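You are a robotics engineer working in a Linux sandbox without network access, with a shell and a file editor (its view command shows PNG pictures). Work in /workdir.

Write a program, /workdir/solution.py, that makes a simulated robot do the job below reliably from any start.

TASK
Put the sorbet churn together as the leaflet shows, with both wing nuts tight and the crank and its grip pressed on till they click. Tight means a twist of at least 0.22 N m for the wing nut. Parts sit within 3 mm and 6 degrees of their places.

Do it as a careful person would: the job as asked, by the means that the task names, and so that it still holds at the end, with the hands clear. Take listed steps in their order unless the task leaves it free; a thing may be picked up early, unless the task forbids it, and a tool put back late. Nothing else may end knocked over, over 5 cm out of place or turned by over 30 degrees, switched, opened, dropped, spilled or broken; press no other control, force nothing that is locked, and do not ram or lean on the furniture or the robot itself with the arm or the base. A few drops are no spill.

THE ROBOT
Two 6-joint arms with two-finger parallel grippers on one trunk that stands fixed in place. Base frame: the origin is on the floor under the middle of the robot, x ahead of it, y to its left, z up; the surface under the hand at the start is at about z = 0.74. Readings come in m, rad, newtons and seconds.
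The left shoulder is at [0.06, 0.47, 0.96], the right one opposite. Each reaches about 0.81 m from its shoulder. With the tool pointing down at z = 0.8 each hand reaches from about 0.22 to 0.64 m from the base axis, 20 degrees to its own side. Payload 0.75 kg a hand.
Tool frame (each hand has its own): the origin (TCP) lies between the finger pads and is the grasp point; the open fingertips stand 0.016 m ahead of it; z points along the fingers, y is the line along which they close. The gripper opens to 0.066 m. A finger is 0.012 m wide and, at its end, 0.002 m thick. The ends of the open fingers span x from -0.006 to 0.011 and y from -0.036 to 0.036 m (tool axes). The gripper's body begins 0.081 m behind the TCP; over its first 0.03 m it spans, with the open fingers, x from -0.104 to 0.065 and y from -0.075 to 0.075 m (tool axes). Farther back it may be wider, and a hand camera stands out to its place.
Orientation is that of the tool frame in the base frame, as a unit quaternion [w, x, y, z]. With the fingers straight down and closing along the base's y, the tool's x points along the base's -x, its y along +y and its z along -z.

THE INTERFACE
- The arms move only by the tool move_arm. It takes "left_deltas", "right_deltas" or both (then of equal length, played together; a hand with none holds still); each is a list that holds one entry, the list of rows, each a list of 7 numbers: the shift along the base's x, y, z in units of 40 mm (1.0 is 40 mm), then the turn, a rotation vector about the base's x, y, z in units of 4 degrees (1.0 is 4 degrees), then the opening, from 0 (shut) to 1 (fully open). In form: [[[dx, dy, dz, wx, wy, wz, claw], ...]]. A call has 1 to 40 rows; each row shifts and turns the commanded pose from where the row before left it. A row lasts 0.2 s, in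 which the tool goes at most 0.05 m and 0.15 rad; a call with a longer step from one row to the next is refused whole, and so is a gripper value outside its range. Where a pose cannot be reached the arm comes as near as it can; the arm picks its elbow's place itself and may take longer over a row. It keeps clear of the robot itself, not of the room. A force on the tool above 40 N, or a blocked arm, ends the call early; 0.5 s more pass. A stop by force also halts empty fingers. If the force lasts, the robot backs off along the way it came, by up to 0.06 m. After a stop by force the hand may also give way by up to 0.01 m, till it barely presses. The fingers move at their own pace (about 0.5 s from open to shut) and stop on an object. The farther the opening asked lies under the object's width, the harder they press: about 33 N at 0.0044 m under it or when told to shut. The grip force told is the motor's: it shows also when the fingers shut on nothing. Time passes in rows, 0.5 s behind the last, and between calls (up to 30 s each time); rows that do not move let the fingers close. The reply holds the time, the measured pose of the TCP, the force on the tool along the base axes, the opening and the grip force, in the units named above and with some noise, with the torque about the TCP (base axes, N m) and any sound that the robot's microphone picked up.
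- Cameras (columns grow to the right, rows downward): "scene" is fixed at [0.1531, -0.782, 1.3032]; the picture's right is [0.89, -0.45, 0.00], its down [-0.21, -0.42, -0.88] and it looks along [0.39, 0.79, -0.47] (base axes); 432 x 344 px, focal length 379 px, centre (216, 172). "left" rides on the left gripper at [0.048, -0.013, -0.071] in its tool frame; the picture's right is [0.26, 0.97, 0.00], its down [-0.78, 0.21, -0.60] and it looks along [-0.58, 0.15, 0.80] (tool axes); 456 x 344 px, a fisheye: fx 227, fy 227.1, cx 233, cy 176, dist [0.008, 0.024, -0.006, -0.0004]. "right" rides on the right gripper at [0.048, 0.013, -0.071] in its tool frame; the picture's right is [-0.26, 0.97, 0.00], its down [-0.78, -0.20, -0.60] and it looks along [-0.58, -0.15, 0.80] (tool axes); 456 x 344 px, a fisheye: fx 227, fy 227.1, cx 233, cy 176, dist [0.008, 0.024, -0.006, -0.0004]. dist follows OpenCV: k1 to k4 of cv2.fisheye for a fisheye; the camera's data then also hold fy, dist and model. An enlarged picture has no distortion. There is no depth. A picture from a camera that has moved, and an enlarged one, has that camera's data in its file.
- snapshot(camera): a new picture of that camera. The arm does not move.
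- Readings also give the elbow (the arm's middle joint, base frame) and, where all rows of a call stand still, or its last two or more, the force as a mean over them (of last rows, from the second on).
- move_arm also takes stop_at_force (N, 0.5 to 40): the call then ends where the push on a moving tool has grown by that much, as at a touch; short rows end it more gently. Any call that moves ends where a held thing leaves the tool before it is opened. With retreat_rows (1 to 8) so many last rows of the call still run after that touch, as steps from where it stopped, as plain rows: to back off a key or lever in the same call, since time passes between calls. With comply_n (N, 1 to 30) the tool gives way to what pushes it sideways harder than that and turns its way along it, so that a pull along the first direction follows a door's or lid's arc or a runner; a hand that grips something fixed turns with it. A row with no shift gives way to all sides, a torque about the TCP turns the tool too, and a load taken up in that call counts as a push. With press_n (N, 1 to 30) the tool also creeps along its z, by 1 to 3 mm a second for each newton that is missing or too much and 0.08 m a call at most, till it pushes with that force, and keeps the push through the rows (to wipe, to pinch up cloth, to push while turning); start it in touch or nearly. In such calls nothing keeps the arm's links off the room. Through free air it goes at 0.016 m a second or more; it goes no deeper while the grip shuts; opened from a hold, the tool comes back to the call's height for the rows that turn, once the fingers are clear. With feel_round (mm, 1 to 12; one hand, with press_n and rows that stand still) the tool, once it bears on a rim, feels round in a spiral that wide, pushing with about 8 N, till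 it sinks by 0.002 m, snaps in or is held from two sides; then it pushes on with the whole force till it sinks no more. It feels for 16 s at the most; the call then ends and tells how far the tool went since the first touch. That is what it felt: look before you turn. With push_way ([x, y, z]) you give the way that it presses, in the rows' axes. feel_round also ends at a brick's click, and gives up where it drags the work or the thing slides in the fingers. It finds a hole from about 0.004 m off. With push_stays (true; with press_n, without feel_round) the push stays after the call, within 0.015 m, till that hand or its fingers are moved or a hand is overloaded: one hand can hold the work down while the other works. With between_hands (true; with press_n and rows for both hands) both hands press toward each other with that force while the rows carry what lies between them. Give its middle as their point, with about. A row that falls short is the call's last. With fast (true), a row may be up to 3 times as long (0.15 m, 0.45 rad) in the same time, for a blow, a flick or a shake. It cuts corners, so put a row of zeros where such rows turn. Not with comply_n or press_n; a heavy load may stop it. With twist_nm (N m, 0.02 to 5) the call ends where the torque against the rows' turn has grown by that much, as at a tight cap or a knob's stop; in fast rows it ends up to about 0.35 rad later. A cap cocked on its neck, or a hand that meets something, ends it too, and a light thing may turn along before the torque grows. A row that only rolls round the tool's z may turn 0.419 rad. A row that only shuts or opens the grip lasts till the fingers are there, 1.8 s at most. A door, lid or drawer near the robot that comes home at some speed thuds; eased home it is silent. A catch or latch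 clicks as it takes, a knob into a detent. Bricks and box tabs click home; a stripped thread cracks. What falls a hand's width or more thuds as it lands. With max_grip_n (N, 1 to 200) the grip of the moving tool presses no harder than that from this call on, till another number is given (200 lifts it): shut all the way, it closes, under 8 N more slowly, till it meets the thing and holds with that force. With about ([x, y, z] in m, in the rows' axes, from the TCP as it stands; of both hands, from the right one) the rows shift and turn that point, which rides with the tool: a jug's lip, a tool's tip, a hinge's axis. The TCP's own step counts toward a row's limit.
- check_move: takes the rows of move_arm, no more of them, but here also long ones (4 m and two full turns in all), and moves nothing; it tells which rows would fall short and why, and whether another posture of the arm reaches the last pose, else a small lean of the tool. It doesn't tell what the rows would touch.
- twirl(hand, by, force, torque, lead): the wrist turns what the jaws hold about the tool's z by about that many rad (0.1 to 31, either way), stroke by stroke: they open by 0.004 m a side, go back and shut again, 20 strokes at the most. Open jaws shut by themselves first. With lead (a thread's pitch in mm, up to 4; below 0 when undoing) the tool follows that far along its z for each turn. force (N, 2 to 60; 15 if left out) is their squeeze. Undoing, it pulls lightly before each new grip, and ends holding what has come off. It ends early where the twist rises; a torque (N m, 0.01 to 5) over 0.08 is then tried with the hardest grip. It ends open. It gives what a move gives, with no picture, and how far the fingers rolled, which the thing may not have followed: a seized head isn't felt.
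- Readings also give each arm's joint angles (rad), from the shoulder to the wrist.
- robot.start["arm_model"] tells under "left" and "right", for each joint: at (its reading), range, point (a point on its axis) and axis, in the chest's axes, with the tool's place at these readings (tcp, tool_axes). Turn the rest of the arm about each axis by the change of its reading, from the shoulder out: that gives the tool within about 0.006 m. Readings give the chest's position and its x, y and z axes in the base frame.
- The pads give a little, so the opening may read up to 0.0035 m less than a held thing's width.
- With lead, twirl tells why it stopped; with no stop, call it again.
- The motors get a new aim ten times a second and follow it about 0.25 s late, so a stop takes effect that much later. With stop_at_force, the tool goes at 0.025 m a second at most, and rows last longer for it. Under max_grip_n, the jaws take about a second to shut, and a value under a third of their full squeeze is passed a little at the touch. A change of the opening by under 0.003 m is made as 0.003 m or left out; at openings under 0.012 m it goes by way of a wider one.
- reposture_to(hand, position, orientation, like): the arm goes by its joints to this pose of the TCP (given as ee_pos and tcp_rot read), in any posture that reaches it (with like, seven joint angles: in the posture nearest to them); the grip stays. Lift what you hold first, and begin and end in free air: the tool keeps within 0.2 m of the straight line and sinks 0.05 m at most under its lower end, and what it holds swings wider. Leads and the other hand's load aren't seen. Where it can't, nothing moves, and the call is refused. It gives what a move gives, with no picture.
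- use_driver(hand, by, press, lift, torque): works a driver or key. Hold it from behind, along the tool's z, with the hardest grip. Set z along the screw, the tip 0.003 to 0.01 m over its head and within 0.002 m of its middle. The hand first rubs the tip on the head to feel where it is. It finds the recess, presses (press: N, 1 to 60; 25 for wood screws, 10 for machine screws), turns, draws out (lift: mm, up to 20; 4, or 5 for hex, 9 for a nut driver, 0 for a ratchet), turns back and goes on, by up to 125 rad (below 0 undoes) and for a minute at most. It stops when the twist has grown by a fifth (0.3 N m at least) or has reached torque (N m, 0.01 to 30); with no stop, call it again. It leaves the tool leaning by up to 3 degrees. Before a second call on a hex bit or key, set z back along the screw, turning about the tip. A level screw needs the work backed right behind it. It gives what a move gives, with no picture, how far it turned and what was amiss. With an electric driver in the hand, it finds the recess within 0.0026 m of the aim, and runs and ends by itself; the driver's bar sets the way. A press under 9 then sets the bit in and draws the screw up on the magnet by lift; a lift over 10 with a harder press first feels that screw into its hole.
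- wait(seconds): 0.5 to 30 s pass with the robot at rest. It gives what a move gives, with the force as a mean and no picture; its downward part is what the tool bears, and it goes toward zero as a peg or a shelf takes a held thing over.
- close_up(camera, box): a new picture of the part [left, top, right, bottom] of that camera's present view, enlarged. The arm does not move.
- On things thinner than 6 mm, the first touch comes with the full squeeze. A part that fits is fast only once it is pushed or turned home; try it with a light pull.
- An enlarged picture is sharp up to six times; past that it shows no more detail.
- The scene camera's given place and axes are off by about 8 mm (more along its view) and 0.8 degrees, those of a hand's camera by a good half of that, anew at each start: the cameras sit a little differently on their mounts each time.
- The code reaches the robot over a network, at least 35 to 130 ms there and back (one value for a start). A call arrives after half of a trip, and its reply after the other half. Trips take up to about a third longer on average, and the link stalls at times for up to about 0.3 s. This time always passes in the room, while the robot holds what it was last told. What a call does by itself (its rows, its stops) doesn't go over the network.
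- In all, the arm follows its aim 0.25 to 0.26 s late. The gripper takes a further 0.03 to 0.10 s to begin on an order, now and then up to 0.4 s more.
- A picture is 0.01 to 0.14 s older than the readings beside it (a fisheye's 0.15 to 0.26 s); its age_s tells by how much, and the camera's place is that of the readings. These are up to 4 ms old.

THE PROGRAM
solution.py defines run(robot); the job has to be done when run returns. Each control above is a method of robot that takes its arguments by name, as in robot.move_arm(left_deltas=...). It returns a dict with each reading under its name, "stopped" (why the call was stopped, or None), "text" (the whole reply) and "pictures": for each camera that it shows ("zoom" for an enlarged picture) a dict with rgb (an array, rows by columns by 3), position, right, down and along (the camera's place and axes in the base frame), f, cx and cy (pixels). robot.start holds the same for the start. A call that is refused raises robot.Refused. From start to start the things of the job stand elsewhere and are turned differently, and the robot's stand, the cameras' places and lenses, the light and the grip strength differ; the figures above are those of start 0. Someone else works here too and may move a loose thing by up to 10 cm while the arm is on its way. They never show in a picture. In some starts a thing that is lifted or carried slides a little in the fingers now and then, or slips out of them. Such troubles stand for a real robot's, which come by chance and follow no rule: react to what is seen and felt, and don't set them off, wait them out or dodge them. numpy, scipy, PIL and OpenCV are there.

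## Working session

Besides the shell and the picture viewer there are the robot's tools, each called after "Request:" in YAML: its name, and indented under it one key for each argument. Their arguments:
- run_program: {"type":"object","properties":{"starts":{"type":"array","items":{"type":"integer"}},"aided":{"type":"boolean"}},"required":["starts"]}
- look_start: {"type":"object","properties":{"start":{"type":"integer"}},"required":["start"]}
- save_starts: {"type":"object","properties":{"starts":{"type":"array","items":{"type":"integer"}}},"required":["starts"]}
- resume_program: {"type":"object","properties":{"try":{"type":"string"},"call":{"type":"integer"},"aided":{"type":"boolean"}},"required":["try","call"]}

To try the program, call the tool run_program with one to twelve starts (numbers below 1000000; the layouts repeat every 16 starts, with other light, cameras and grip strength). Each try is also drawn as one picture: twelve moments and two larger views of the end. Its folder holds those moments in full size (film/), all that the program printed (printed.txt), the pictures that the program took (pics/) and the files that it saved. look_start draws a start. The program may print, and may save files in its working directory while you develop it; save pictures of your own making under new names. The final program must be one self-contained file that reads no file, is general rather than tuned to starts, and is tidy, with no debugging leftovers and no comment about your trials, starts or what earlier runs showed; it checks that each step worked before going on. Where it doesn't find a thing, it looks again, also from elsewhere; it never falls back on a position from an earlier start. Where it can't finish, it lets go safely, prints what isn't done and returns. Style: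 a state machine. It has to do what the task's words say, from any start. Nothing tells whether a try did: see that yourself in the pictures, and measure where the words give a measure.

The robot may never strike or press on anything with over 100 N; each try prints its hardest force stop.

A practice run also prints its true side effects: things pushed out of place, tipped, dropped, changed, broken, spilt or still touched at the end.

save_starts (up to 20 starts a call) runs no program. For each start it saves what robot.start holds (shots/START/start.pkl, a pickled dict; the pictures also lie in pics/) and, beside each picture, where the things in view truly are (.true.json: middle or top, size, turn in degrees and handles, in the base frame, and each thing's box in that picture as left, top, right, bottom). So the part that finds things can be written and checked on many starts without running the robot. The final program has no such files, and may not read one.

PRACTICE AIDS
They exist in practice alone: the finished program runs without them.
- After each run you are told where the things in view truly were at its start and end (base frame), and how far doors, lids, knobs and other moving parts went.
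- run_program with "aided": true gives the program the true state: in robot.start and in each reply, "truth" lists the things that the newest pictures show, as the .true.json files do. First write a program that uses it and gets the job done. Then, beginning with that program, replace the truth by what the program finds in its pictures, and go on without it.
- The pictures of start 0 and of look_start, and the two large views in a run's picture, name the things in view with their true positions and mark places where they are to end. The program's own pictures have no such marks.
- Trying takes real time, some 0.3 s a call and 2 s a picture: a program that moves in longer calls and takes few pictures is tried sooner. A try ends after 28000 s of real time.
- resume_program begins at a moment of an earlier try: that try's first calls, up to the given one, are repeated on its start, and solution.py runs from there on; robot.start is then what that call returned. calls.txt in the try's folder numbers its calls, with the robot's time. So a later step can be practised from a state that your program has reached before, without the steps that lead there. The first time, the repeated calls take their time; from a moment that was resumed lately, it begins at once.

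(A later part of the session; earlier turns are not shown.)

```bash
cd /workdir; cat src/e_plan.py src/d_arm.py
```

```text
# ---------------------------------------------------------------------------------------------------- planning

HOVER, OPENING, REGRASP = .055, 16 * MM, 2.5


def lattice(xs, ys, zs, step):
    """Points on the faces of a box (mm)."""
    axes = [np.linspace(a, b, int((b - a) / step) + 2) for a, b in (xs, ys, zs)]
    points = np.array(list(itertools.product(*axes)))
    return points[((points == points.min(0)) | (points == points.max(0))).any(1)] * MM


def thinned(points, step):
    return points[np.unique(np.floor(points / step), axis=0, return_index=True)[1]]


def spread_out(points, count, first=0):
    """The numbers of some points that lie far from each other."""
    chosen = [first]
    while len(chosen) < min(count, len(points)):
        chosen.append(int(norm(points[:, None] - points[chosen]).min(1).argmax()))
    return chosen


FINGER_POINTS = np.r_[thinned(FINGER.points, .012), [(x * MM, y * MM, .016) for x in both(5.5) for y in (1, 3)]]
BODY_POINTS = np.concatenate([lattice(both(22), both(75), (-105, -78), 22), lattice((38, 65), both(24), (-90, -64), 25),
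                              lattice((-104, -40), both(28), (-150, -84), 30), lattice(both(40), both(36), (-235, -120), 38)])
FOREARM_POINTS = lattice(both(30), both(30), (60, 280), 60)


def hand_points(gap):
    side = FINGER_POINTS + (0, gap / 2, 0)
    return np.concatenate([side, side * (1, -1, 1), BODY_POINTS])


class Part:
    """A part and where it is. It is fast once it is screwed or clicked on, and fitted once its step is done."""

    def __init__(self, name, pose=None):
        self.name, self.kind, self.shape = name, KINDS[name], SHAPES[name]
        self.fast, self.fitted, self.failed = False, False, []
        self.put(pose)

    def put(self, pose):
        self.pose = pose
        if pose is not None:
            self.skin = np.r_[self.shape.from_above(pose, 3 * MM)[0], move(pose, self.shape.points)]

    @property
    def middle(self):
        return move(self.pose, self.shape.middle)


class Room:
    """What a hand has to keep clear of: what stands on the table, the robot and, if it is shared, the other arm."""
    STEP, LOW, CELLS = 4 * MM, np.array([-.2, -1.]), (320, 500)
    MARGINS = ((1, 2 * MM), (2, 8 * MM), (4, 22 * MM))
    PLACES = LOW + STEP * (np.moveaxis(np.indices(CELLS), 0, -1) + .5)

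    def __init__(self, arms, ground, skins=(), shared=False):
        self.arms, self.heights, self.shared = arms, ground.copy(), shared
        for skin in skins:
            np.maximum.at(self.heights.reshape(-1), self.cell(skin), skin[:, 2])
        self.grown = np.array([cv2.dilate(self.heights, cv2.getStructuringElement(cv2.MORPH_ELLIPSE, (2 * n + 1,) * 2))
                               + over for n, over in self.MARGINS]).reshape(len(self.MARGINS), -1)

    @classmethod
    def cell(cls, points):
        i, j = (np.clip(((points[..., k] - cls.LOW[k]) / cls.STEP).astype(int), 0, cls.CELLS[k] - 1) for k in range(2))
        return i * cls.CELLS[1] + j

    def over(self, points, margin):
        return points[..., 2] - self.grown[margin, self.cell(points)]

    def spare(self, hand, q):
        """How much room the robot's own check, which goes by the readings, leaves the hand."""
        return from_body(hand, q - self.arms[hand].calibration.errors[:6])

    def clear(self, hand, q, points, margin):
        """Whether the arm, with points that ride on its tool, is clear at each of the joint angles."""
        upper, fore, tool = links(hand, q)
        margin = np.broadcast_to(margin, len(q))[:, None]
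        clear = np.ones(len(q), bool)
        for some in (points[::7], points):
            for k in np.array_split(np.flatnonzero(clear), len(q) // 1000 + 1):
                clear[k] = self.over(move(tool[k], some), margin[k]).min(1) > -2 * MM
        k = np.flatnonzero(clear)
        arm, own = move(fore[k], FOREARM_POINTS), move(tool[k], points[::5])
        clear[k] = (self.over(arm, 2).min(1) > 0) & (self.spare(hand, q[k]) > (7 + 4 * margin[k, 0]) * MM)
        for height in (.1, .17, .24):
            clear[k] &= norm(own - move(upper[k], (0, 0, height))[:, None]).min(1) > .065
        for other in self.arms.values():
            for centre, radius in self.balls(other) if self.shared and other.hand != hand else ():
                clear[k] &= norm(np.concatenate([own, arm[:, ::3]], 1) - centre).min(1) > radius + .025
        return clear

    @staticmethod
    def balls(arm):
        _, fore, tool = links(arm.hand, arm.q)
        return [(move(link, np.array(point) * MM), radius * MM) for link, point, radius in (
            (tool, (0, 0, -25), 55), (tool, (0, 0, -95), 85), (tool, (-70, 0, -115), 55), (tool, (0, 0, -190), 65),
            (fore, (0, 0, 220), 55), (fore, (0, 0, 140), 55), (fore, (0, 0, 60), 55), (fore, (0, 0, 0), 65))]

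    def cost(self, hand, tools, gap, rise, spare=.03):
        """How awkward each tool pose is to come to from behind and from `rise` over it; infinite if it is not."""
        q, high, behind = (inverse(hand, poses) for poses in (tools, raised(tools, rise), backed(tools, min(rise, HOVER))))
        k = np.flatnonzero(within(np.array([q, high, behind]), spare).all(0)
                           & (np.maximum(abs(q - high), abs(q - behind)).max(1) < 1.2))
        k = k[self.clear(hand, q[k], hand_points(gap), 0)]
        k = k[self.clear(hand, behind[k], hand_points(gap), 1)]
        cost = np.full(len(q), np.inf)
        q, least = q[k], np.min([q[k], high[k], behind[k]], 0)
        stretch = np.maximum(1.08 - least[:, 2], 0)
        cost[k] = ((slant(-tools[k, :3, 2]) / .6) ** 2 + 20 * stretch ** 2 + 40 * np.maximum(stretch - .2, 0) ** 2
                   + 8 * np.maximum(.6 - least[:, 4], 0) ** 2 + 20 * np.maximum(q[:, 1] - 1.1, 0)
                   + 120 * np.maximum(.022 - self.spare(hand, q), 0)
                   + .1 * q[:, 3] ** 2 + .03 * q[:, 5] ** 2 + 2. * ~self.clear(hand, q, hand_points(gap + 8 * MM), 0))
        return cost

    def route(self, hand, start, goal, points, rng):
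        """Joint angles from start to goal that keep clear, by way of raised postures if need be; or None."""
        ends = forward(hand, np.array([start, goal]))

        def leg(a, b):
            return np.linspace(a, b, int(abs(b - a).max() / .025) + 2)

        def free(a, b):
            q = leg(a, b)
            corners = move(forward(hand, q), points[::40])
            away = np.min([norm(corners - move(end, points[::40])).max(1) for end in ends], 0)
            q, away = q[away > .012], away[away > .012]
            return not len(q) or self.clear(hand, q, points, np.digitize(away, (.035, .08))).all()

        def vias(q):
            lifts = np.outer(np.arange(0, 1, .12), (0, -1, .2, 0, .6, 0))
            ups = inverse(hand, raised(forward(hand, q), np.arange(.04, .25, .04)))
            loose = np.abs(rng.normal(0, .6, (25, 1))) * lifts[5] + rng.normal(0, .2, (25, 6))
            tried = np.clip(np.r_[q + lifts, ups[within(ups)], q + loose], np.minimum(Q_LOW, q), np.maximum(Q_HIGH, q))
            return [via for via in tried if free(q, via)]

        if free(start, goal):
            return leg(start, goal)
        ways = sorted(((start, a, b, goal) for a, b in itertools.product(vias(start), vias(goal))),
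                      key=lambda way: norm(np.diff(way, axis=0) * (1, 1, .8, .4, .5, .2)).sum())
        for way in ways[:400]:
            if free(way[1], way[2]):
                return np.concatenate([leg(a, b) for a, b in zip(way, way[1:])])
        return None

    def vantages(self, arm, target, distance, direction, cone, rng, count=4000):
        """Joint angles from which the camera sees the target over its fingers, and how far each strays from the wish."""
        towards = unit(direction + cone * rng.normal(0, .6, (count, 3)))
        length = distance * np.exp(rng.normal(0, .15, count))
        sight = turn('x', .07 * SIDE[arm.hand]) @ turn('y', -.3)
        tools = (frame(p=target + towards * length[:, None]) @ turn('z', heading(towards)) @ turn('y', slant(towards)) @ DOWN
                 @ turn('z', rng.uniform(-np.pi, np.pi, count)) @ inv(sight) @ shift(*-arm.calibration.mount[:3, 3]))
        q = inverse(arm.hand, tools)
        ray = target + towards[:, None] * np.arange(.03, distance * .7, .008)[:, None]
        k = np.flatnonzero(within(q, .1) & (abs(q[:, 3]) < 1.5) & (q[:, 4] > .3))
        k = k[self.clear(arm.hand, q[k], hand_points(OPEN), 2)]
        if len(k) < 10 and cone < 1:
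            return self.vantages(arm, target, 1.1 * distance, direction, 1.5 * cone, rng)
        if not len(k):
            raise Trouble(f'the {arm.hand} camera has no place to look from')
        blocked = (ray[k, :, 2] < self.heights.flat[self.cell(ray[k])]).any(1)
        return q[k], (norm(towards[k] - unit(direction)) / cone) ** 2 + (np.log(length[k] / distance) / .25) ** 2 + 6 * blocked


Move = collections.namedtuple('Move', 'cost part hand grasp width pose is_goal')


def grasp_costs(room, kind, poses, rise, wanted=True):
    """For each pose of a part, each hand and each grasp: the least cost over the part's like turns, and that turn."""
    costs = np.full((len(poses), len(HANDS), len(kind.grasps), len(kind.alike)), np.inf)
    wanted = np.broadcast_to(wanted, costs.shape[1:3])
    for (h, hand), width in itertools.product(enumerate(HANDS), np.unique(kind.widths)):
        g = np.flatnonzero(wanted[h] & (kind.widths == width))
        for k in np.array_split(np.arange(len(poses)), len(poses) * len(g) * len(kind.alike) // 20000 + 1):
            tools = poses[k, None, None] @ kind.alike @ kind.grasps[g, None]
            level = (abs(tools[..., 2, 1]) < .25) & (tools[..., 2, 2] < -.3)
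            cost = np.full(level.shape, np.inf)
            cost[level] = room.cost(hand, tools[level], width + OPENING, rise)
            costs[k[:, None], h, g] = cost
    return costs.min(-1), costs.argmin(-1)


def cheapest_move(part, lift, goals, rise, stops, rooms, must_stop):
    """The first of the moves that bring a part to one of its goals, by way of stops on the table if need be.

    The rooms are those round the part, the stops and the goals.
    """
    kind, (room, stop_room, goal_room) = part.kind, rooms
    take, take_turn = (a[0] for a in grasp_costs(room, kind, part.pose[None], lift))
    for hand, tool in part.failed:
        near = norm(offset(tool, part.pose @ kind.alike[take_turn] @ kind.grasps) * (30, 30, 30, 2, 2, 2)) < 1
        take[HANDS.index(hand)] += 2 * near[HANDS.index(hand)]
    ends, turns = grasp_costs(goal_room, kind, goals, rise, kind.fitting)
    if kind.swings:
        ends[:] = ends.min(-1, keepdims=True)
    direct, poses, first = ends.min(0), goals, ends + (np.inf if must_stop else 0)
    if (take + first).min() > 1.5 * REGRASP and np.isfinite(take).any() and not kind.swings:
        places, waste = stops()
        for wanted in (np.isfinite(take) | np.isfinite(direct), True):
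            via, via_turns = grasp_costs(stop_room, kind, places, HOVER, wanted)
            onward = direct
            for _ in range(3):
                stopping = via + (REGRASP + waste + (via + onward).min((1, 2)))[:, None, None]
                onward = np.minimum(direct, stopping.min(0, initial=np.inf))
            if (take + stopping).min(initial=np.inf) < 4 * REGRASP:
                break
        poses, first, turns = np.r_[goals, places], np.r_[first, stopping], np.r_[turns, via_turns]
    total = take + first
    p, h, g = np.unravel_index(total.argmin(), total.shape)
    start_turn = kind.alike[take_turn[h, g]]
    return Move(total.min(), part, HANDS[h], start_turn @ kind.grasps[g], kind.widths[g],
                poses[p] @ kind.alike[turns[p, h, g]] @ inv(start_turn), p < len(goals))


# -------------------------------------------------------------------------------------------------------- arms

SAG = 6 * MM


class Stop(Trouble):
    """The robot has ended a move early."""


class Refusal(Trouble):
    """The robot has not begun a move."""


class Arm:
    """One arm with its gripper and camera. Its poses are true ones: the calibration is applied to all readings."""

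    def __init__(self, robot, hand):
        self.robot, self.hand, self.claw, self.spread, self.at_rest = robot, hand, 1., OPEN, False
        self.note(robot.start)
        self.aim, self.lead, self.slop, self.load = self.read, np.zeros(6), np.ones(6), None
        self.first_picture = robot.start['pictures'][hand]
        self.calibration = Calibration(hand, inv(self.read) @ camera_pose(self.first_picture))
        self.gain = white_balance(self.first_picture)

    def note(self, reply):
        self.read = frame(Rotation.from_quat(np.roll(reply[self.hand + '_tcp_rot'], -1)).as_matrix(),
                          reply[self.hand + '_ee_pos'])
        self.gap, self.force = reply[self.hand + '_finger_gap'], np.array(reply[self.hand + '_wrist_force'])
        return reply

    @property
    def q(self):
        return inverse(self.hand, self.read) + self.calibration.errors[:6]

    @property
    def tool(self):
        return self.calibration.true(self.read)

    def wrist(self, tool=None):
        """How far the wrist is rolled about the tool's z: now, or at other poses."""
        return SIDE[self.hand] * inverse(self.hand, self.tool if tool is None else tool)[..., 5]

    def reading(self, q):
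        """What the tool's pose reads at true joint angles."""
        return forward(self.hand, q - self.calibration.errors[:6])

    def backlash(self, q):
        """How far each joint's aim has to lead it before its friction lets it move; slop is learnt in short moves."""
        reach = ELBOW[0] * np.cos(q[1]) + ELBOW[1] * np.sin(q[1]) + FOREARM * np.sin(q[1] + q[2])
        return np.array([.15, 1.8 * max(reach, .1), .37, .14, .19, .13]) * DEG * self.slop

    def play(self, aims, longest=.14, **options):
        """Commands one aim after the other, in rows that turn by `longest` rad at the most; returns the last reply."""
        steps = offset(np.concatenate([[self.aim], aims[:-1]]), aims)
        shares = 1 + np.maximum(norm(steps[:, :3]) / .047, norm(steps[:, 3:]) / longest).astype(int)
        steps = np.repeat(steps / shares[:, None], shares, 0) / ([.04] * 3 + [4 * DEG] * 3)
        rows, self.at_rest = np.c_[steps, np.full(len(steps), self.claw)].round(5).tolist(), False
        for k in range(0, len(rows), 40):
            try:
                reply = self.note(self.robot.move_arm(**{self.hand + '_deltas': [rows[k:k + 40]]}, **options))
            except self.robot.Refused as refusal:
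                raise Refusal(f'a move was refused: {refusal}')
            self.aim = self.read
            if 'would meet' in reply['text']:
                self.lead = np.zeros(6)
                raise Stop(f'the {self.hand} arm would meet the robot')
            if reply['stopped']:
                break
        else:
            self.aim = self.read if 'out of reach' in reply['text'] else aims[-1]
        if self.load and not self.load.fills(self.gap):
            raise Trouble(f'the {self.load.part.name} has slipped out of the fingers')
        if reply['stopped'] and not options:
            self.lead = np.zeros(6)
            raise Stop(f'the {self.hand} arm stopped: {reply["stopped"]}')
        return reply

    def follow(self, path, speed, **options):
        """Runs smoothly along joint angles that lie close together, at up to `speed` m a second.

        The aim leads each joint by its backlash, and keeps whatever bias it has besides.
        """
        poses = self.reading(path)
        steps = offset(poses[:-1], poses[1:])
        length = np.r_[0, np.cumsum(np.maximum(norm(steps[:, :3]), .3 * norm(steps[:, 3:])) + 1e-9)]
        rows = int(length[-1] / (.2 * speed)) + 1
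        pace = np.minimum(1, np.minimum(np.arange(1, rows + 3), np.arange(rows + 2, 0, -1)) / 3) if rows > 2 else np.ones(rows)
        done = np.cumsum(pace) / pace.sum()
        marks = np.transpose([np.interp(np.r_[0, done] * length[-1], length, column) for column in path.T])
        bias, aims = offset(self.reading(path[0] + self.lead), self.aim), []
        for before, q in zip(marks, marks[1:]):
            self.lead = np.clip(self.lead + 4 * (q - before), *both(self.backlash(q)))
            aims.append(nudged(self.reading(q + self.lead), bias))
        return self.play(np.array(aims), **options)

    def line(self, pose, speed=.08, **options):
        """Shifts the aim by the straight way from where the tool is to pose."""
        start = self.tool
        way = offset(start, pose)
        path = inverse(self.hand, np.array([nudged(start, k * way) for k in np.linspace(0, 1, 12)]))
        if not within(path[-1], -.12):
            raise Trouble(f'the {self.hand} arm does not reach')
        before = self.lead
        reply = self.follow(path, speed, **options)
        wanted, moved, play = path[-1] - path[0], self.q - path[0], self.backlash(self.q)
        if norm(way[:3]) < .012 and self.force[2] < 8 and not options:
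            excess = (moved - wanted) * np.sign(wanted) * (abs(self.lead - before) > play)
            self.slop = np.clip(self.slop * np.clip(1 - .25 * excess / play, .75, 1.1), .3, 1.3)
        lead = np.where(abs(moved) < .15 * DEG, self.lead + wanted - moved, np.sign(moved))
        self.lead = np.clip(np.where(abs(path - path[0]).max(0) > .5 * DEG, self.lead, lead), *both(self.backlash(self.q)))
        return reply

    def miss(self, pose, point=(0, 0, 0)):
        """The step from the tool's pose to `pose`, told at a point of the tool."""
        return offset(self.tool @ shift(*point), pose @ shift(*point))

    def reach(self, pose):
        """Goes straight to a pose, where nothing should be in the way."""
        self.line(pose)
        if self.force[2] > 12 and self.miss(pose)[2] < -4.5 * MM:
            raise Trouble(f'something is in the way of the {self.hand} hand')

    def settle(self, pose, point=(0, 0, 0), close=.5 * MM):
        """Corrects till a point of the tool is close to where it lies at pose; each try asks a little less.

        A tool that bears on something just over that pose stays at that height.
        """
        for allowed in close * np.arange(1, 3, .2):
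            over = -self.miss(pose, point)[2]
            if self.force[2] > 10 and 0 < over < 4 * MM:
                pose = raised(pose, over + .5 * MM)
            miss = self.miss(pose, point)
            if norm(miss[:2]) < allowed and abs(miss[2]) < max(2 * MM, allowed) and norm(miss[3:]) < 18 * allowed:
                break
            self.reach(pose)

    def is_free(self):
        """Notes that nothing touches the arm, which tells where its aim lies."""
        self.aim = frame(self.aim[:3, :3], self.reading(self.q + self.lead)[:3, 3] + UP * SAG)

    def rise(self, height):
        """Goes straight up, as far as the arm can."""
        poses = raised(self.tool, np.linspace(0, height, 12))
        reached = int(np.cumprod(within(inverse(self.hand, poses[1:]), -.1)).sum())
        for allowed in (0, 12 * MM):
            if reached and self.miss(poses[reached])[2] > allowed:
                self.line(poses[reached])

    def relax(self):
        """Brings the aim back to the tool, so that the arm no longer pushes."""
        self.lead = np.zeros(6)
        self.play(frame(self.aim[:3, :3], np.linspace(self.aim[:3, 3], self.read[:3, 3] + UP * SAG, 6)))

    def press(self, force, **options):
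        """Pushes straight down with that force."""
        return self.play(np.array([self.aim] * 5), press_n=force, push_way=[0, 0, -1], **options)

    def ease(self):
        """Lifts the aim after a press, till the arm no longer pushes."""
        for _ in range(8):
            if self.force[2] > 5:
                self.play(np.array([raised(self.aim, (self.force[2] + 3) * .4 * MM)] * 2))
        self.is_free()

    def roll(self, angle, step=.41, **options):
        """Turns the wrist alone, by `step` rad a row at the most."""
        aims = self.aim @ turn('z', np.linspace(0, angle, int(abs(angle) / step) + 2)[1:])
        try:
            return self.play(aims, .415, **options)
        except Refusal:
            return self.play(aims, **options)

    def spin(self, angle):
        """Rolls the free hand. If it tips in half a turn, that tells how the aim's axis really lies."""
        axis = self.read[:3, 2]
        self.roll(angle)
        if abs(abs(angle) - np.pi) < .8:
            self.aim = nudged(self.aim, np.r_[0, 0, 0, np.cross(axis, self.read[:3, 2]) / 2])

    def grip(self, gap):
        self.claw = min(gap / OPEN, 1.)
        self.play(np.array([self.aim]))

    def unload(self):
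        """Notes that the held part stays where it is now, and returns it."""
        load, self.load = self.load, None
        load.part.put(self.tool @ load.pose)
        return load.part

    def look(self, points=None):
        """A picture of the whole view, or enlarged round the points."""
        if not self.at_rest:
            self.note(self.robot.wait(seconds=.5))
            self.at_rest = True
        if points is None:
            return self.posed(self.robot.snapshot(camera=self.hand)['pictures'][self.hand])
        view = self.posed(self.first_picture)
        uv = view.project(points)
        uv = uv[view.shows(points)]
        if not len(uv) or np.ptp(uv, axis=0).max() > 210:
            return self.look()
        half = max(38, np.ptp(uv, axis=0).max() * .55 + 8)
        middle = np.clip((uv.min(0) + uv.max(0)) / 2, half, view.size - half)
        corners = [int(v) for v in np.r_[middle - half, middle + half]]
        return self.posed(self.robot.close_up(camera=self.hand, box=corners)['pictures']['zoom'])

    def posed(self, data):
        return self.repose(Picture(data, self.gain), self.read, self.gap)

    def repose(self, picture, read, gap):
        tool = self.calibration.true(read)
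        picture.pose, picture.fingers, picture.taken = tool @ self.calibration.mount, fingers(tool, gap), (read, gap)
        return picture
```

```bash
cd /workdir; grep -n "TROUBLE\|^==" runs/044_start44/log.txt | tail -30 | cut -c1-200; ls runs/044_start44/fits | tail -12
```

```text
2429:  TROUBLE pick the grip is not where it was
2430:== recover #1241 cpu189
2445:== choose #1255 cpu190
2446:== pick grip right cost4.3 lean37/50 [ 562.  -432.4]->[ 325.3 -153.4] #1255 cpu197
2450:  TROUBLE pick the grip is not where it was
2451:== recover #1258 cpu197
2465:== choose #1271 cpu199
2466:== pick grip right cost4.3 lean37/50 [ 562.5 -432.4]->[ 325.3 -153.4] #1271 cpu207
2470:  TROUBLE pick the grip is not where it was
2471:== recover #1274 cpu207
2485:== choose #1287 cpu209
2486:== pick grip right cost4.3 lean37/50 [ 562.2 -432.4]->[ 325.3 -153.4] #1287 cpu216
2490:  TROUBLE pick the grip is not where it was
2491:== recover #1290 cpu217
2505:== choose #1303 cpu218
2506:== pick grip right cost4.3 lean37/50 [ 562.1 -432.9]->[ 325.3 -153.4] #1303 cpu224
2510:  TROUBLE pick the grip is not where it was
2511:== recover #1306 cpu225
2525:== choose #1319 cpu226
2526:== pick grip right cost4.3 lean37/50 [ 562.1 -432.5]->[ 325.3 -153.4] #1319 cpu232
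2530:  TROUBLE pick the grip is not where it was
2531:== recover #1322 cpu232
2545:== choose #1335 cpu234
2546:== pick grip right cost4.3 lean37/50 [ 562.1 -432.1]->[ 325.3 -153.4] #1335 cpu241
2550:  TROUBLE pick the grip is not where it was
2551:== recover #1338 cpu241
2565:== choose #1351 cpu242
2566:== pick grip right cost4.3 lean37/50 [ 562.3 -432.7]->[ 325.3 -153.4] #1351 cpu248
2570:  TROUBLE pick the grip is not where it was
2571:== finish #1354 cpu248
901.pkl
901_grip.jpg
902.pkl
902_grip.jpg
903.pkl
903_grip.jpg
904.pkl
904_grip.jpg
905.pkl
905_grip.jpg
906.pkl
906_grip.jpg
```

```bash
cd /workdir; sed -n 2420,2470p runs/044_start44/log.txt | cut -c1-220; cat dev/m.py; cat dev/hook.py
```

```text
  fit876 #1238 crank q0.54 n652 d[-0.9 -2.3  2.7  0.5  0.7  0.1] sd[0.1 0.1 0.1 0.2 0.2 0.1] at[ 374.8 -101.1  943.4] y-133.3
  fit877 #1238 crank q0.55 n603 d[-0.2 -0.   0.6 -0.1 -0.7  0.1] sd[0.1 0.1 0.1 0.2 0.2 0.1] at[ 374.7 -101.   943.4] y-133.3
  CHECK crank miss[ -0.2  -0.    0.6   0.   -0.2 -78.1] mid[ 350.9 -126.   960.6] tub[374.6 -99.8] y-42.7 truth[('crank', [0.347, -0.128, 0.962], -44.0, 0)][('tub', [0.371, -0.102, 0.839], -43.0, 0)]
== choose #1238 cpu181
== choose #1238 cpu181
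== pick grip right cost4.3 lean37/50 [ 562.5 -433. ]->[ 325.3 -153.4] #1238 cpu188
#1239 t1595 move r  n17 d[ 186.  -288.1 -292.8] p[ 505.  -461.5  808. ] F[1.4, -0.4, 3.2] T0.29 q-1.87 gap38.2 ['stops so far: 2, the hardest at 40 N']
#1240 t1596 wait r {'seconds': 0.5} n1 d[0 0 0] p[ 504.9 -461.5  807.6] F[0.6, 0.1, 4.1] T0.26 q-1.87 gap38.2 ['stops so far: 2, the hardest at 40 N']
  fit878 #1241 grip q0.30 n147 d[ 2.4  2.8 -3.  -0.1  0.   0.7] sd[0.6 0.3 0.3 0.5 0.4 0.3] at[ 564.9 -430.2  747.3] y-149.7
  TROUBLE pick the grip is not where it was
== recover #1241 cpu189
#1242 t1598 move r  n6 d[ 2.1  0.  62.6] p[ 500.6 -462.5  858. ] F[0.7, 1.0, -7.8] T-0.29 q-1.49 gap38.2 ['stops so far: 2, the hardest at 40 N']
     miss[ 2.6  1.2  3.7 -0.1 -0.4  0.1] want[ 0.  -8.5 -1.1] got[-0.3 -8.3 -0.7] lead[-0.1  0.5  0.2]>[-0.1 -0.4 -0.2]
#1243 t1602 move l  n19 d[-137.1  507.2   34.5] p[ 203.5  678.3 1145.9] F[1.2, 2.0, -4.8] T-0.03 q-0.07 gap65.5 ['stops so far: 2, the hardest at 40 N']
#1244 t1608 move r  n22 d[-27.1  90.2 145.9] p[ 479.2 -374.5 1002.3] F[2.5, 0.5, -7.2] T0.03 q-2.42 gap38.2 ['stops so far: 2, the hardest at 40 N']
#1245 t1609 wait r {'seconds': 0.5} n1 d[0 0 0] p[ 479.3 -374.6 1002.7] F[1.3, 0.2, -6.8] T0.05 q-2.42 gap38.2 ['stops so far: 2, the hardest at 40 N']
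#1247 t1611 move r  n6 d[ 90.3 -96.3 -19.7] p[ 566.3 -468.5  990.8] F[-12.1, -0.1, -1.4] T-0.07 q-2.34 gap38.2 ['stops so far: 2, the hardest at 40 N']
#1248 t1612 wait r {'seconds': 0.5} n1 d[0 0 0] p[ 566.8 -468.5  990.5] F[-10.7, -0.7, -0.5] T-0.06 q-2.34 gap38.2 ['stops so far: 2, the hardest at 40 N']
#1250 t1614 move r  n5 d[-88.2  73.3  15.7] p[ 484.4 -396.6 1003.6] F[12.3, 3.4, -0.4] T0.08 q-2.28 gap38.2 ['stops so far: 2, the hardest at 40 N']
#1251 t1615 wait r {'seconds': 0.5} n1 d[0 0 0] p[ 483.6 -397.  1003.3] F[12.0, 2.9, -0.4] T0.04 q-2.28 gap38.2 ['stops so far: 2, the hardest at 40 N']
#1253 t1616 move r  n2 d[ 28.9 -26.  -65.5] p[ 510.  -421.2  948.6] F[1.1, 1.4, 4.2] T-0.1 q-2.23 gap38.2 ['stops so far: 2, the hardest at 40 N']
#1254 t1617 wait r {'seconds': 0.5} n1 d[0 0 0] p[ 510.  -421.6  948.2] F[1.0, 1.0, 4.2] T-0.12 q-2.23 gap38.2 ['stops so far: 2, the hardest at 40 N']
  fit879 #1255 grip q0.49 n137 d[-0.8  1.5 -0.9  0.  -0.   2.4] sd[0.1 0.2 0.5 0.2 0.2 0.3] at[ 562.  -432.4  750.4] y-151.5
  fit880 #1255 grip q0.26 n133 d[ 0.   2.1 -0.5 -0.   0.  -1.8] sd[0.2 0.3 0.6 0.2 0.2 0.5] at[ 513.8 -456.1  750.7] y24.8
  fit881 #1255 grip q0.20 n81 d[ 0.4 -1.1 -0.1  0.   0.   4.6] sd[0.2 0.2 0.7 0.2 0.2 2.3] at[ 526.6 -451.2  739.9] y42.1
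== choose #1255 cpu190
== pick grip right cost4.3 lean37/50 [ 562.  -432.4]->[ 325.3 -153.4] #1255 cpu197
#1256 t1630 move r  n21 d[  -3.6  -40.8 -140.4] p[ 507.3 -461.2  807.7] F[1.7, -0.8, 4.2] T0.25 q-1.91 gap38.2 ['stops so far: 2, the hardest at 40 N']
#1257 t1631 wait r {'seconds': 0.5} n1 d[0 0 0] p[ 507.1 -461.3  807.5] F[1.9, -0.5, 4.0] T0.3 q-1.91 gap38.2 ['stops so far: 2, the hardest at 40 N']
  fit882 #1258 grip q0.27 n149 d[ 0.2  1.4 -1.8 -0.1  0.1  1.2] sd[0.6 0.3 0.3 0.5 0.4 0.3] at[ 562.2 -431.   748.6] y-148.9
  TROUBLE pick the grip is not where it was
== recover #1258 cpu197
#1259 t1632 move r  n6 d[ 2.   0.  62.5] p[ 503.4 -463.4  857.2] F[0.7, 0.4, -9.0] T-0.32 q-1.46 gap38.2 ['stops so far: 2, the hardest at 40 N']
     miss[ 1.8  2.2  4.2  0.2 -0.5  0.3] want[ 0.  -8.6 -1.1] got[-0.2 -8.2 -0.9] lead[-0.1  0.5  0.2]>[-0.1 -0.4 -0.2]
#1260 t1638 move r  n22 d[-77.5 -19.8 141.9] p[ 430.3 -483.8 1000.9] F[0.7, -1.4, -6.4] T-0.04 q-2.80 gap38.2 ['stops so far: 2, the hardest at 40 N']
#1261 t1639 wait r {'seconds': 0.5} n1 d[0 0 0] p[ 430.3 -483.  1001.7] F[2.2, -0.4, -6.8] T0.01 q-2.80 gap38.2 ['stops so far: 2, the hardest at 40 N']
#1263 t1641 move r  n6 d[ 96.7 111.  -26.1] p[ 523.7 -374.5  979.3] F[-9.5, -3.6, -1.5] T-0.15 q-2.69 gap38.2 ['stops so far: 2, the hardest at 40 N']
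#1264 t1642 wait r {'seconds': 0.5} n1 d[0 0 0] p[ 524.1 -374.4  979.5] F[-9.3, -2.8, -0.9] T-0.15 q-2.69 gap38.2 ['stops so far: 2, the hardest at 40 N']
#1266 t1643 move r  n2 d[-75.9   6.4  13.3] p[ 456.2 -366.3  990.3] F[10.7, 3.8, 0.0] T0.09 q-2.57 gap38.2 ['stops so far: 2, the hardest at 40 N']
#1267 t1644 wait r {'seconds': 0.5} n1 d[0 0 0] p[ 454.6 -366.5  989.6] F[10.7, 3.4, -0.6] T0.13 q-2.57 gap38.2 ['stops so far: 2, the hardest at 40 N']
#1269 t1646 move r  n5 d[ 56.4 -60.7 -54.4] p[ 505.3 -427.4  939.4] F[-10.1, -0.5, -0.7] T-0.02 q-2.71 gap38.2 ['stops so far: 2, the hardest at 40 N']
#1270 t1648 wait r {'seconds': 0.5} n1 d[0 0 0] p[ 506.  -427.2  939.5] F[-9.5, -1.3, -0.4] T0.04 q-2.71 gap38.2 ['stops so far: 2, the hardest at 40 N']
  fit883 #1271 grip q0.53 n129 d[ 0.2  1.  -1.  -0.  -0.   1.9] sd[0.1 0.2 0.5 0.2 0.2 0.3] at[ 562.5 -432.4  750.2] y-151.0
  fit884 #1271 grip q0.26 n133 d[ 0.6  2.8 -0.5  0.   0.  -3.8] sd[0.1 0.3 0.6 0.2 0.2 0.5] at[ 514.  -455.1  750.8] y22.9
  fit885 #1271 grip q0.21 n79 d[-0.5 -0.3 -0.1 -0.  -0.  12. ] sd[0.2 0.2 0.7 0.2 0.2 2.4] at[ 527.3 -450.   739.9] y49.5
== choose #1271 cpu199
== pick grip right cost4.3 lean37/50 [ 562.5 -432.4]->[ 325.3 -153.4] #1271 cpu207
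#1272 t1661 move r  n24 d[  -0.9  -35.1 -134. ] p[ 508.6 -459.2  810.6] F[-0.1, -1.1, 3.4] T0.26 q-1.92 gap38.2 ['stops so far: 2, the hardest at 40 N']
#1273 t1662 wait r {'seconds': 0.5} n1 d[0 0 0] p[ 508.4 -459.2  810.4] F[0.3, -0.6, 3.2] T0.26 q-1.92 gap38.2 ['stops so far: 2, the hardest at 40 N']
  fit886 #1274 grip q0.27 n147 d[ 1.3  2.  -2.5 -0.1 -0.   1. ] sd[0.6 0.3 0.3 0.5 0.4 0.3] at[ 563.8 -430.4  747.8] y-148.9
  TROUBLE pick the grip is not where it was
import cv2,numpy as np,glob,sys
ims=[];run=sys.argv[1]
for n in map(int,sys.argv[2:]):
    im=cv2.imread(glob.glob(f'/workdir/runs/{run}*/fits/{n:03d}_*.jpg')[0])
    for k in range(0,im.shape[1],456): ims.append(cv2.putText(im[:,k:k+456].copy(),str(n),(3,14),0,.5,(0,255,255)))
cols=min(len(ims),3 if len(ims) in(5,6,9) else 4);ims+=[ims[0]*0]*(-len(ims)%cols)
cv2.imwrite('/workdir/v/a.png',np.vstack([np.hstack(ims[i:i+cols]) for i in range(0,len(ims),cols)]))
# ---- development harness
import pickle as _pk, os as _os, sys as _sys, time as _time
np.set_printoptions(precision=1, suppress=True, linewidth=200)
class Tap:
    def __init__(s, rb):
        s.rb=rb; s.n=0; s.start=rb.start; s.Refused=rb.Refused; s.truth=rb.start.get('truth'); s.log=open('log.txt','a',buffering=1); s.r=rb.start
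    def __getattr__(s, name):
        def call(**kw):
            s.n+=1
            r=getattr(s.rb,name)(**kw)
            if r.get('truth'): s.truth=r['truth']
            if 'clock' in r and 'left_ee_pos' in r:
                s.r=r
                extra=[l for l in r['text'].split('\n') if l and not l.startswith(('left_','right_','chest','clock','left joint','right joint'))]
                h=kw.get('hand') or ('left' if 'left_deltas' in kw else 'right')
                o={k:v for k,v in kw.items() if 'deltas' not in k}
                if name!='wait' or extra:
                    rows=np.array(kw.get(h+'_deltas',[[[0]*7]])[0])
                    L(f"#{s.n} t{r['clock']:.0f} {name[:4]} {h[0]} {o or ''} n{len(rows)} d{rows[:,:3].sum(0)*40} p{np.array(r[h+'_ee_pos'])*1e3} F{r[h+'_wrist_force']} T{r[h+'_wrist_torque'][2]} q{r[h+'_joint angles'][-1]:.2f} gap{r[h+'_finger_gap']*1e3:.1f} {[e[:260] for e in extra] or ''}")
            return r
        return call
def L(*a): print(*a,file=_tap.log)
def fmt(v): return np.r_[v[:3]/MM,v[3:]/DEG]
_fit0=Fit.__init__;_nfit=[0]
def _fit(s,shape,guess,cov,pictures,others=(),*a,**k):
    _fit0(s,shape,guess,cov,pictures,others,*a,**k)
    name=[n for n,v in SHAPES.items() if v is shape];name=name[0] if name else 'whole';_nfit[0]+=1
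    L(f"  fit{_nfit[0]} #{_tap.n} {name} q{s.quality:.2f} n{s.count} d{fmt(offset(guess,s.pose))} sd{fmt(np.sqrt(np.diag(s.covariance)))} at{s.pose[:3,3]/MM} y{heading(s.pose[:,0])/DEG:.1f}")
    ims=[]
    for p in pictures[:2]:
        im=p.rgb.copy()
        for u in p.outline(shape,s.pose,others)[1]: cv2.circle(im,(int(u[0]*16),int(u[1]*16)),10,(255,0,255),-1,cv2.LINE_AA,4)
        ims.append(cv2.copyMakeBorder(im,0,max(0,456-im.shape[0]),0,0,0)[:456])
    if ims: cv2.imwrite(f'fits/{_nfit[0]:03d}_{name}.jpg',np.hstack(ims)[...,::-1])
    if DUMP and name not in('tub','whole'):
        _pk.dump((name,guess,cov,s.pose,[(p.rgb,p.f,p.lens,p.centre,p.pose,[m for _,m in p.fingers],p.slack) for p in pictures],[([n for n,v in SHAPES.items() if v is a][0],b) for a,b in others],a,k),open(f'fits/{_nfit[0]:03d}.pkl','wb'))
Fit.__init__=_fit;DUMP=1
class _P(_pk.Pickler):
    def persistent_id(s,o):
        if o is _tap: return 'robot'
        if isinstance(o,Kind): return 'K'+o.name
        if isinstance(o,Shape): return 'S'+([n for n,v in SHAPES.items() if v is o]+['finger'])[0]
        if isinstance(o,type) and o.__module__==__name__: return 'C'+o.__name__
class _U(_pk.Unpickler):
    def persistent_load(s,k): return _tap if k=='robot' else KINDS[k[1:]] if k[0]=='K' else SHAPES.get(k[1:],FINGER) if k[0]=='S' else globals()[k[1:]]
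def checkpoint(job,tag):
    _P(open(f'ck/{_tap.n}.pkl','wb'),2).dump(job);L(f'== {tag} #{_tap.n} cpu{_time.process_time():.0f}')
def begin(robot):
    global _tap
    for d in('fits','ck'): _os.makedirs(d,exist_ok=True)
    _tap=Tap(robot)
    if robot.start['clock']>0:
        t,n=open('/workdir/resume.txt').read().split();_tap.n=int(n)
        return _tap,_U(open(f'/workdir/runs/{t}/ck/{n}.pkl','rb')).load()
    return _tap,None
TN={'churn tub':'tub','churn can':'can','cold pack':'pack','dasher':'dasher','can lid':'lid','churn bridge':'bridge','brass bush':'bush','wing nut':'nut','crank':'crank','crank grip':'grip'}
def truths(name=None): return [(TN[t['name']],t['centre'],t['yaw'],t['tilt']) for t in _tap.truth or [] if t['name'] in TN and name in(None,TN[t['name']])]
def showmap(b,name='map.png'):
    r=b.room();im=np.dstack([np.clip((r.heights-TABLE)*900,0,255)]*3).astype(np.uint8);im[b.bare&(r.heights<TABLE+.001)]=(0,90,0)
    cv2.imwrite(name,im[60:290,60:420][::-1,::-1])

_line0=Arm.line
def _line(s,pose,*a,**k):
    q0=s.q;l0=s.lead.copy();r=_line0(s,pose,*a,**k)
    L(f"     miss{fmt(s.miss(pose))} want{(inverse(s.hand,pose)-q0)[:3]/DEG} got{(s.q-q0)[:3]/DEG} lead{l0[:3]/DEG}>{s.lead[:3]/DEG}");return r
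Arm.line=_line
_l0=Lost.__init__
Lost.__init__=lambda s,p,*a: Trouble.__init__(s,p) if isinstance(p,str) else _l0(s,p,*a)

_chk=Churn.check
def _check(s,part):
    _chk(s,part);t=sorted(truths(part.name),key=lambda t:norm(t[1]-part.middle))[:1]
    L(f"  CHECK {part.name} miss{fmt(s.miss(part))} mid{part.middle/MM} tub{s.tub.pose[:2,3]/MM} y{heading(s.tub.pose[:,0])/DEG:.1f} truth{t}{truths('tub')}")
Churn.check=_check
_st=Job.step
def _step(s):
    t,st=s.trouble,s.state;_st(s)
    if s.trouble is not t:
        L('  TROUBLE',st,s.trouble)
        if not isinstance(s.trouble,Trouble):
            import traceback;L(''.join(traceback.format_exception(s.trouble)))
Job.step=_step
```

```bash
cd /workdir; python3 dev/m.py 044_start44 878 879 882 883; grep -n "TROUBLE" runs/044_start47/log.txt | cut -c1-150;  grep -n -B2 "TROUBLE pick the grip is not" runs/044_start47/log.txt | grep fit | cut -c1-150
```

```text
1122:  TROUBLE pick the lid is not where it was
1956:  TROUBLE pick the grip is not where it was
1980:  TROUBLE pick something is in the way of the right hand
1988:  TROUBLE pick the grip is not where it was
2003:  TROUBLE pick the grip is not where it was
2018:  TROUBLE pick the grip is not where it was
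2033:  TROUBLE pick the grip is not where it was
2048:  TROUBLE pick the grip is not where it was
2063:  TROUBLE pick the grip is not where it was
1955-  fit764 #1077 grip q0.31 n150 d[-1.6 -1.8 -0.3  0.2  0.3  2. ] sd[0.2 0.5 0.3 0.4 0.5 0.3] at[ 623.6 -528.1  753.8] y33.6
1987-  fit769 #1102 grip q0.31 n146 d[ 0.  -1.9  0.3  0.3  0.2  1. ] sd[0.3 0.6 0.3 0.4 0.4 0.3] at[ 623.8 -528.9  753.9] y117.1
2002-  fit773 #1118 grip q0.31 n139 d[-0.9 -3.2  1.   0.2  0.1  0.9] sd[0.3 0.6 0.3 0.4 0.5 0.3] at[ 623.6 -528.2  754.1] y121.1
2017-  fit777 #1134 grip q0.29 n121 d[-1.2 -3.5  2.2 -0.1 -0.1  0.8] sd[0.4 0.7 0.2 0.4 0.4 0.3] at[ 623.3 -529.   754.4] y120.2
2032-  fit781 #1150 grip q0.29 n126 d[-1.6 -3.6  1.1  0.   0.   0.6] sd[0.3 0.7 0.2 0.4 0.5 0.3] at[ 623.  -528.3  754.2] y120.9
2047-  fit785 #1166 grip q0.29 n136 d[-1.1 -3.1  0.7  0.   0.   0.6] sd[0.3 0.6 0.3 0.4 0.5 0.3] at[ 623.3 -528.1  753.9] y121.8
2062-  fit789 #1182 grip q0.30 n139 d[-0.7 -3.9  0.8  0.2  0.1  0.7] sd[0.3 0.6 0.3 0.4 0.5 0.3] at[ 623.5 -528.8  753.8] y121.5
```

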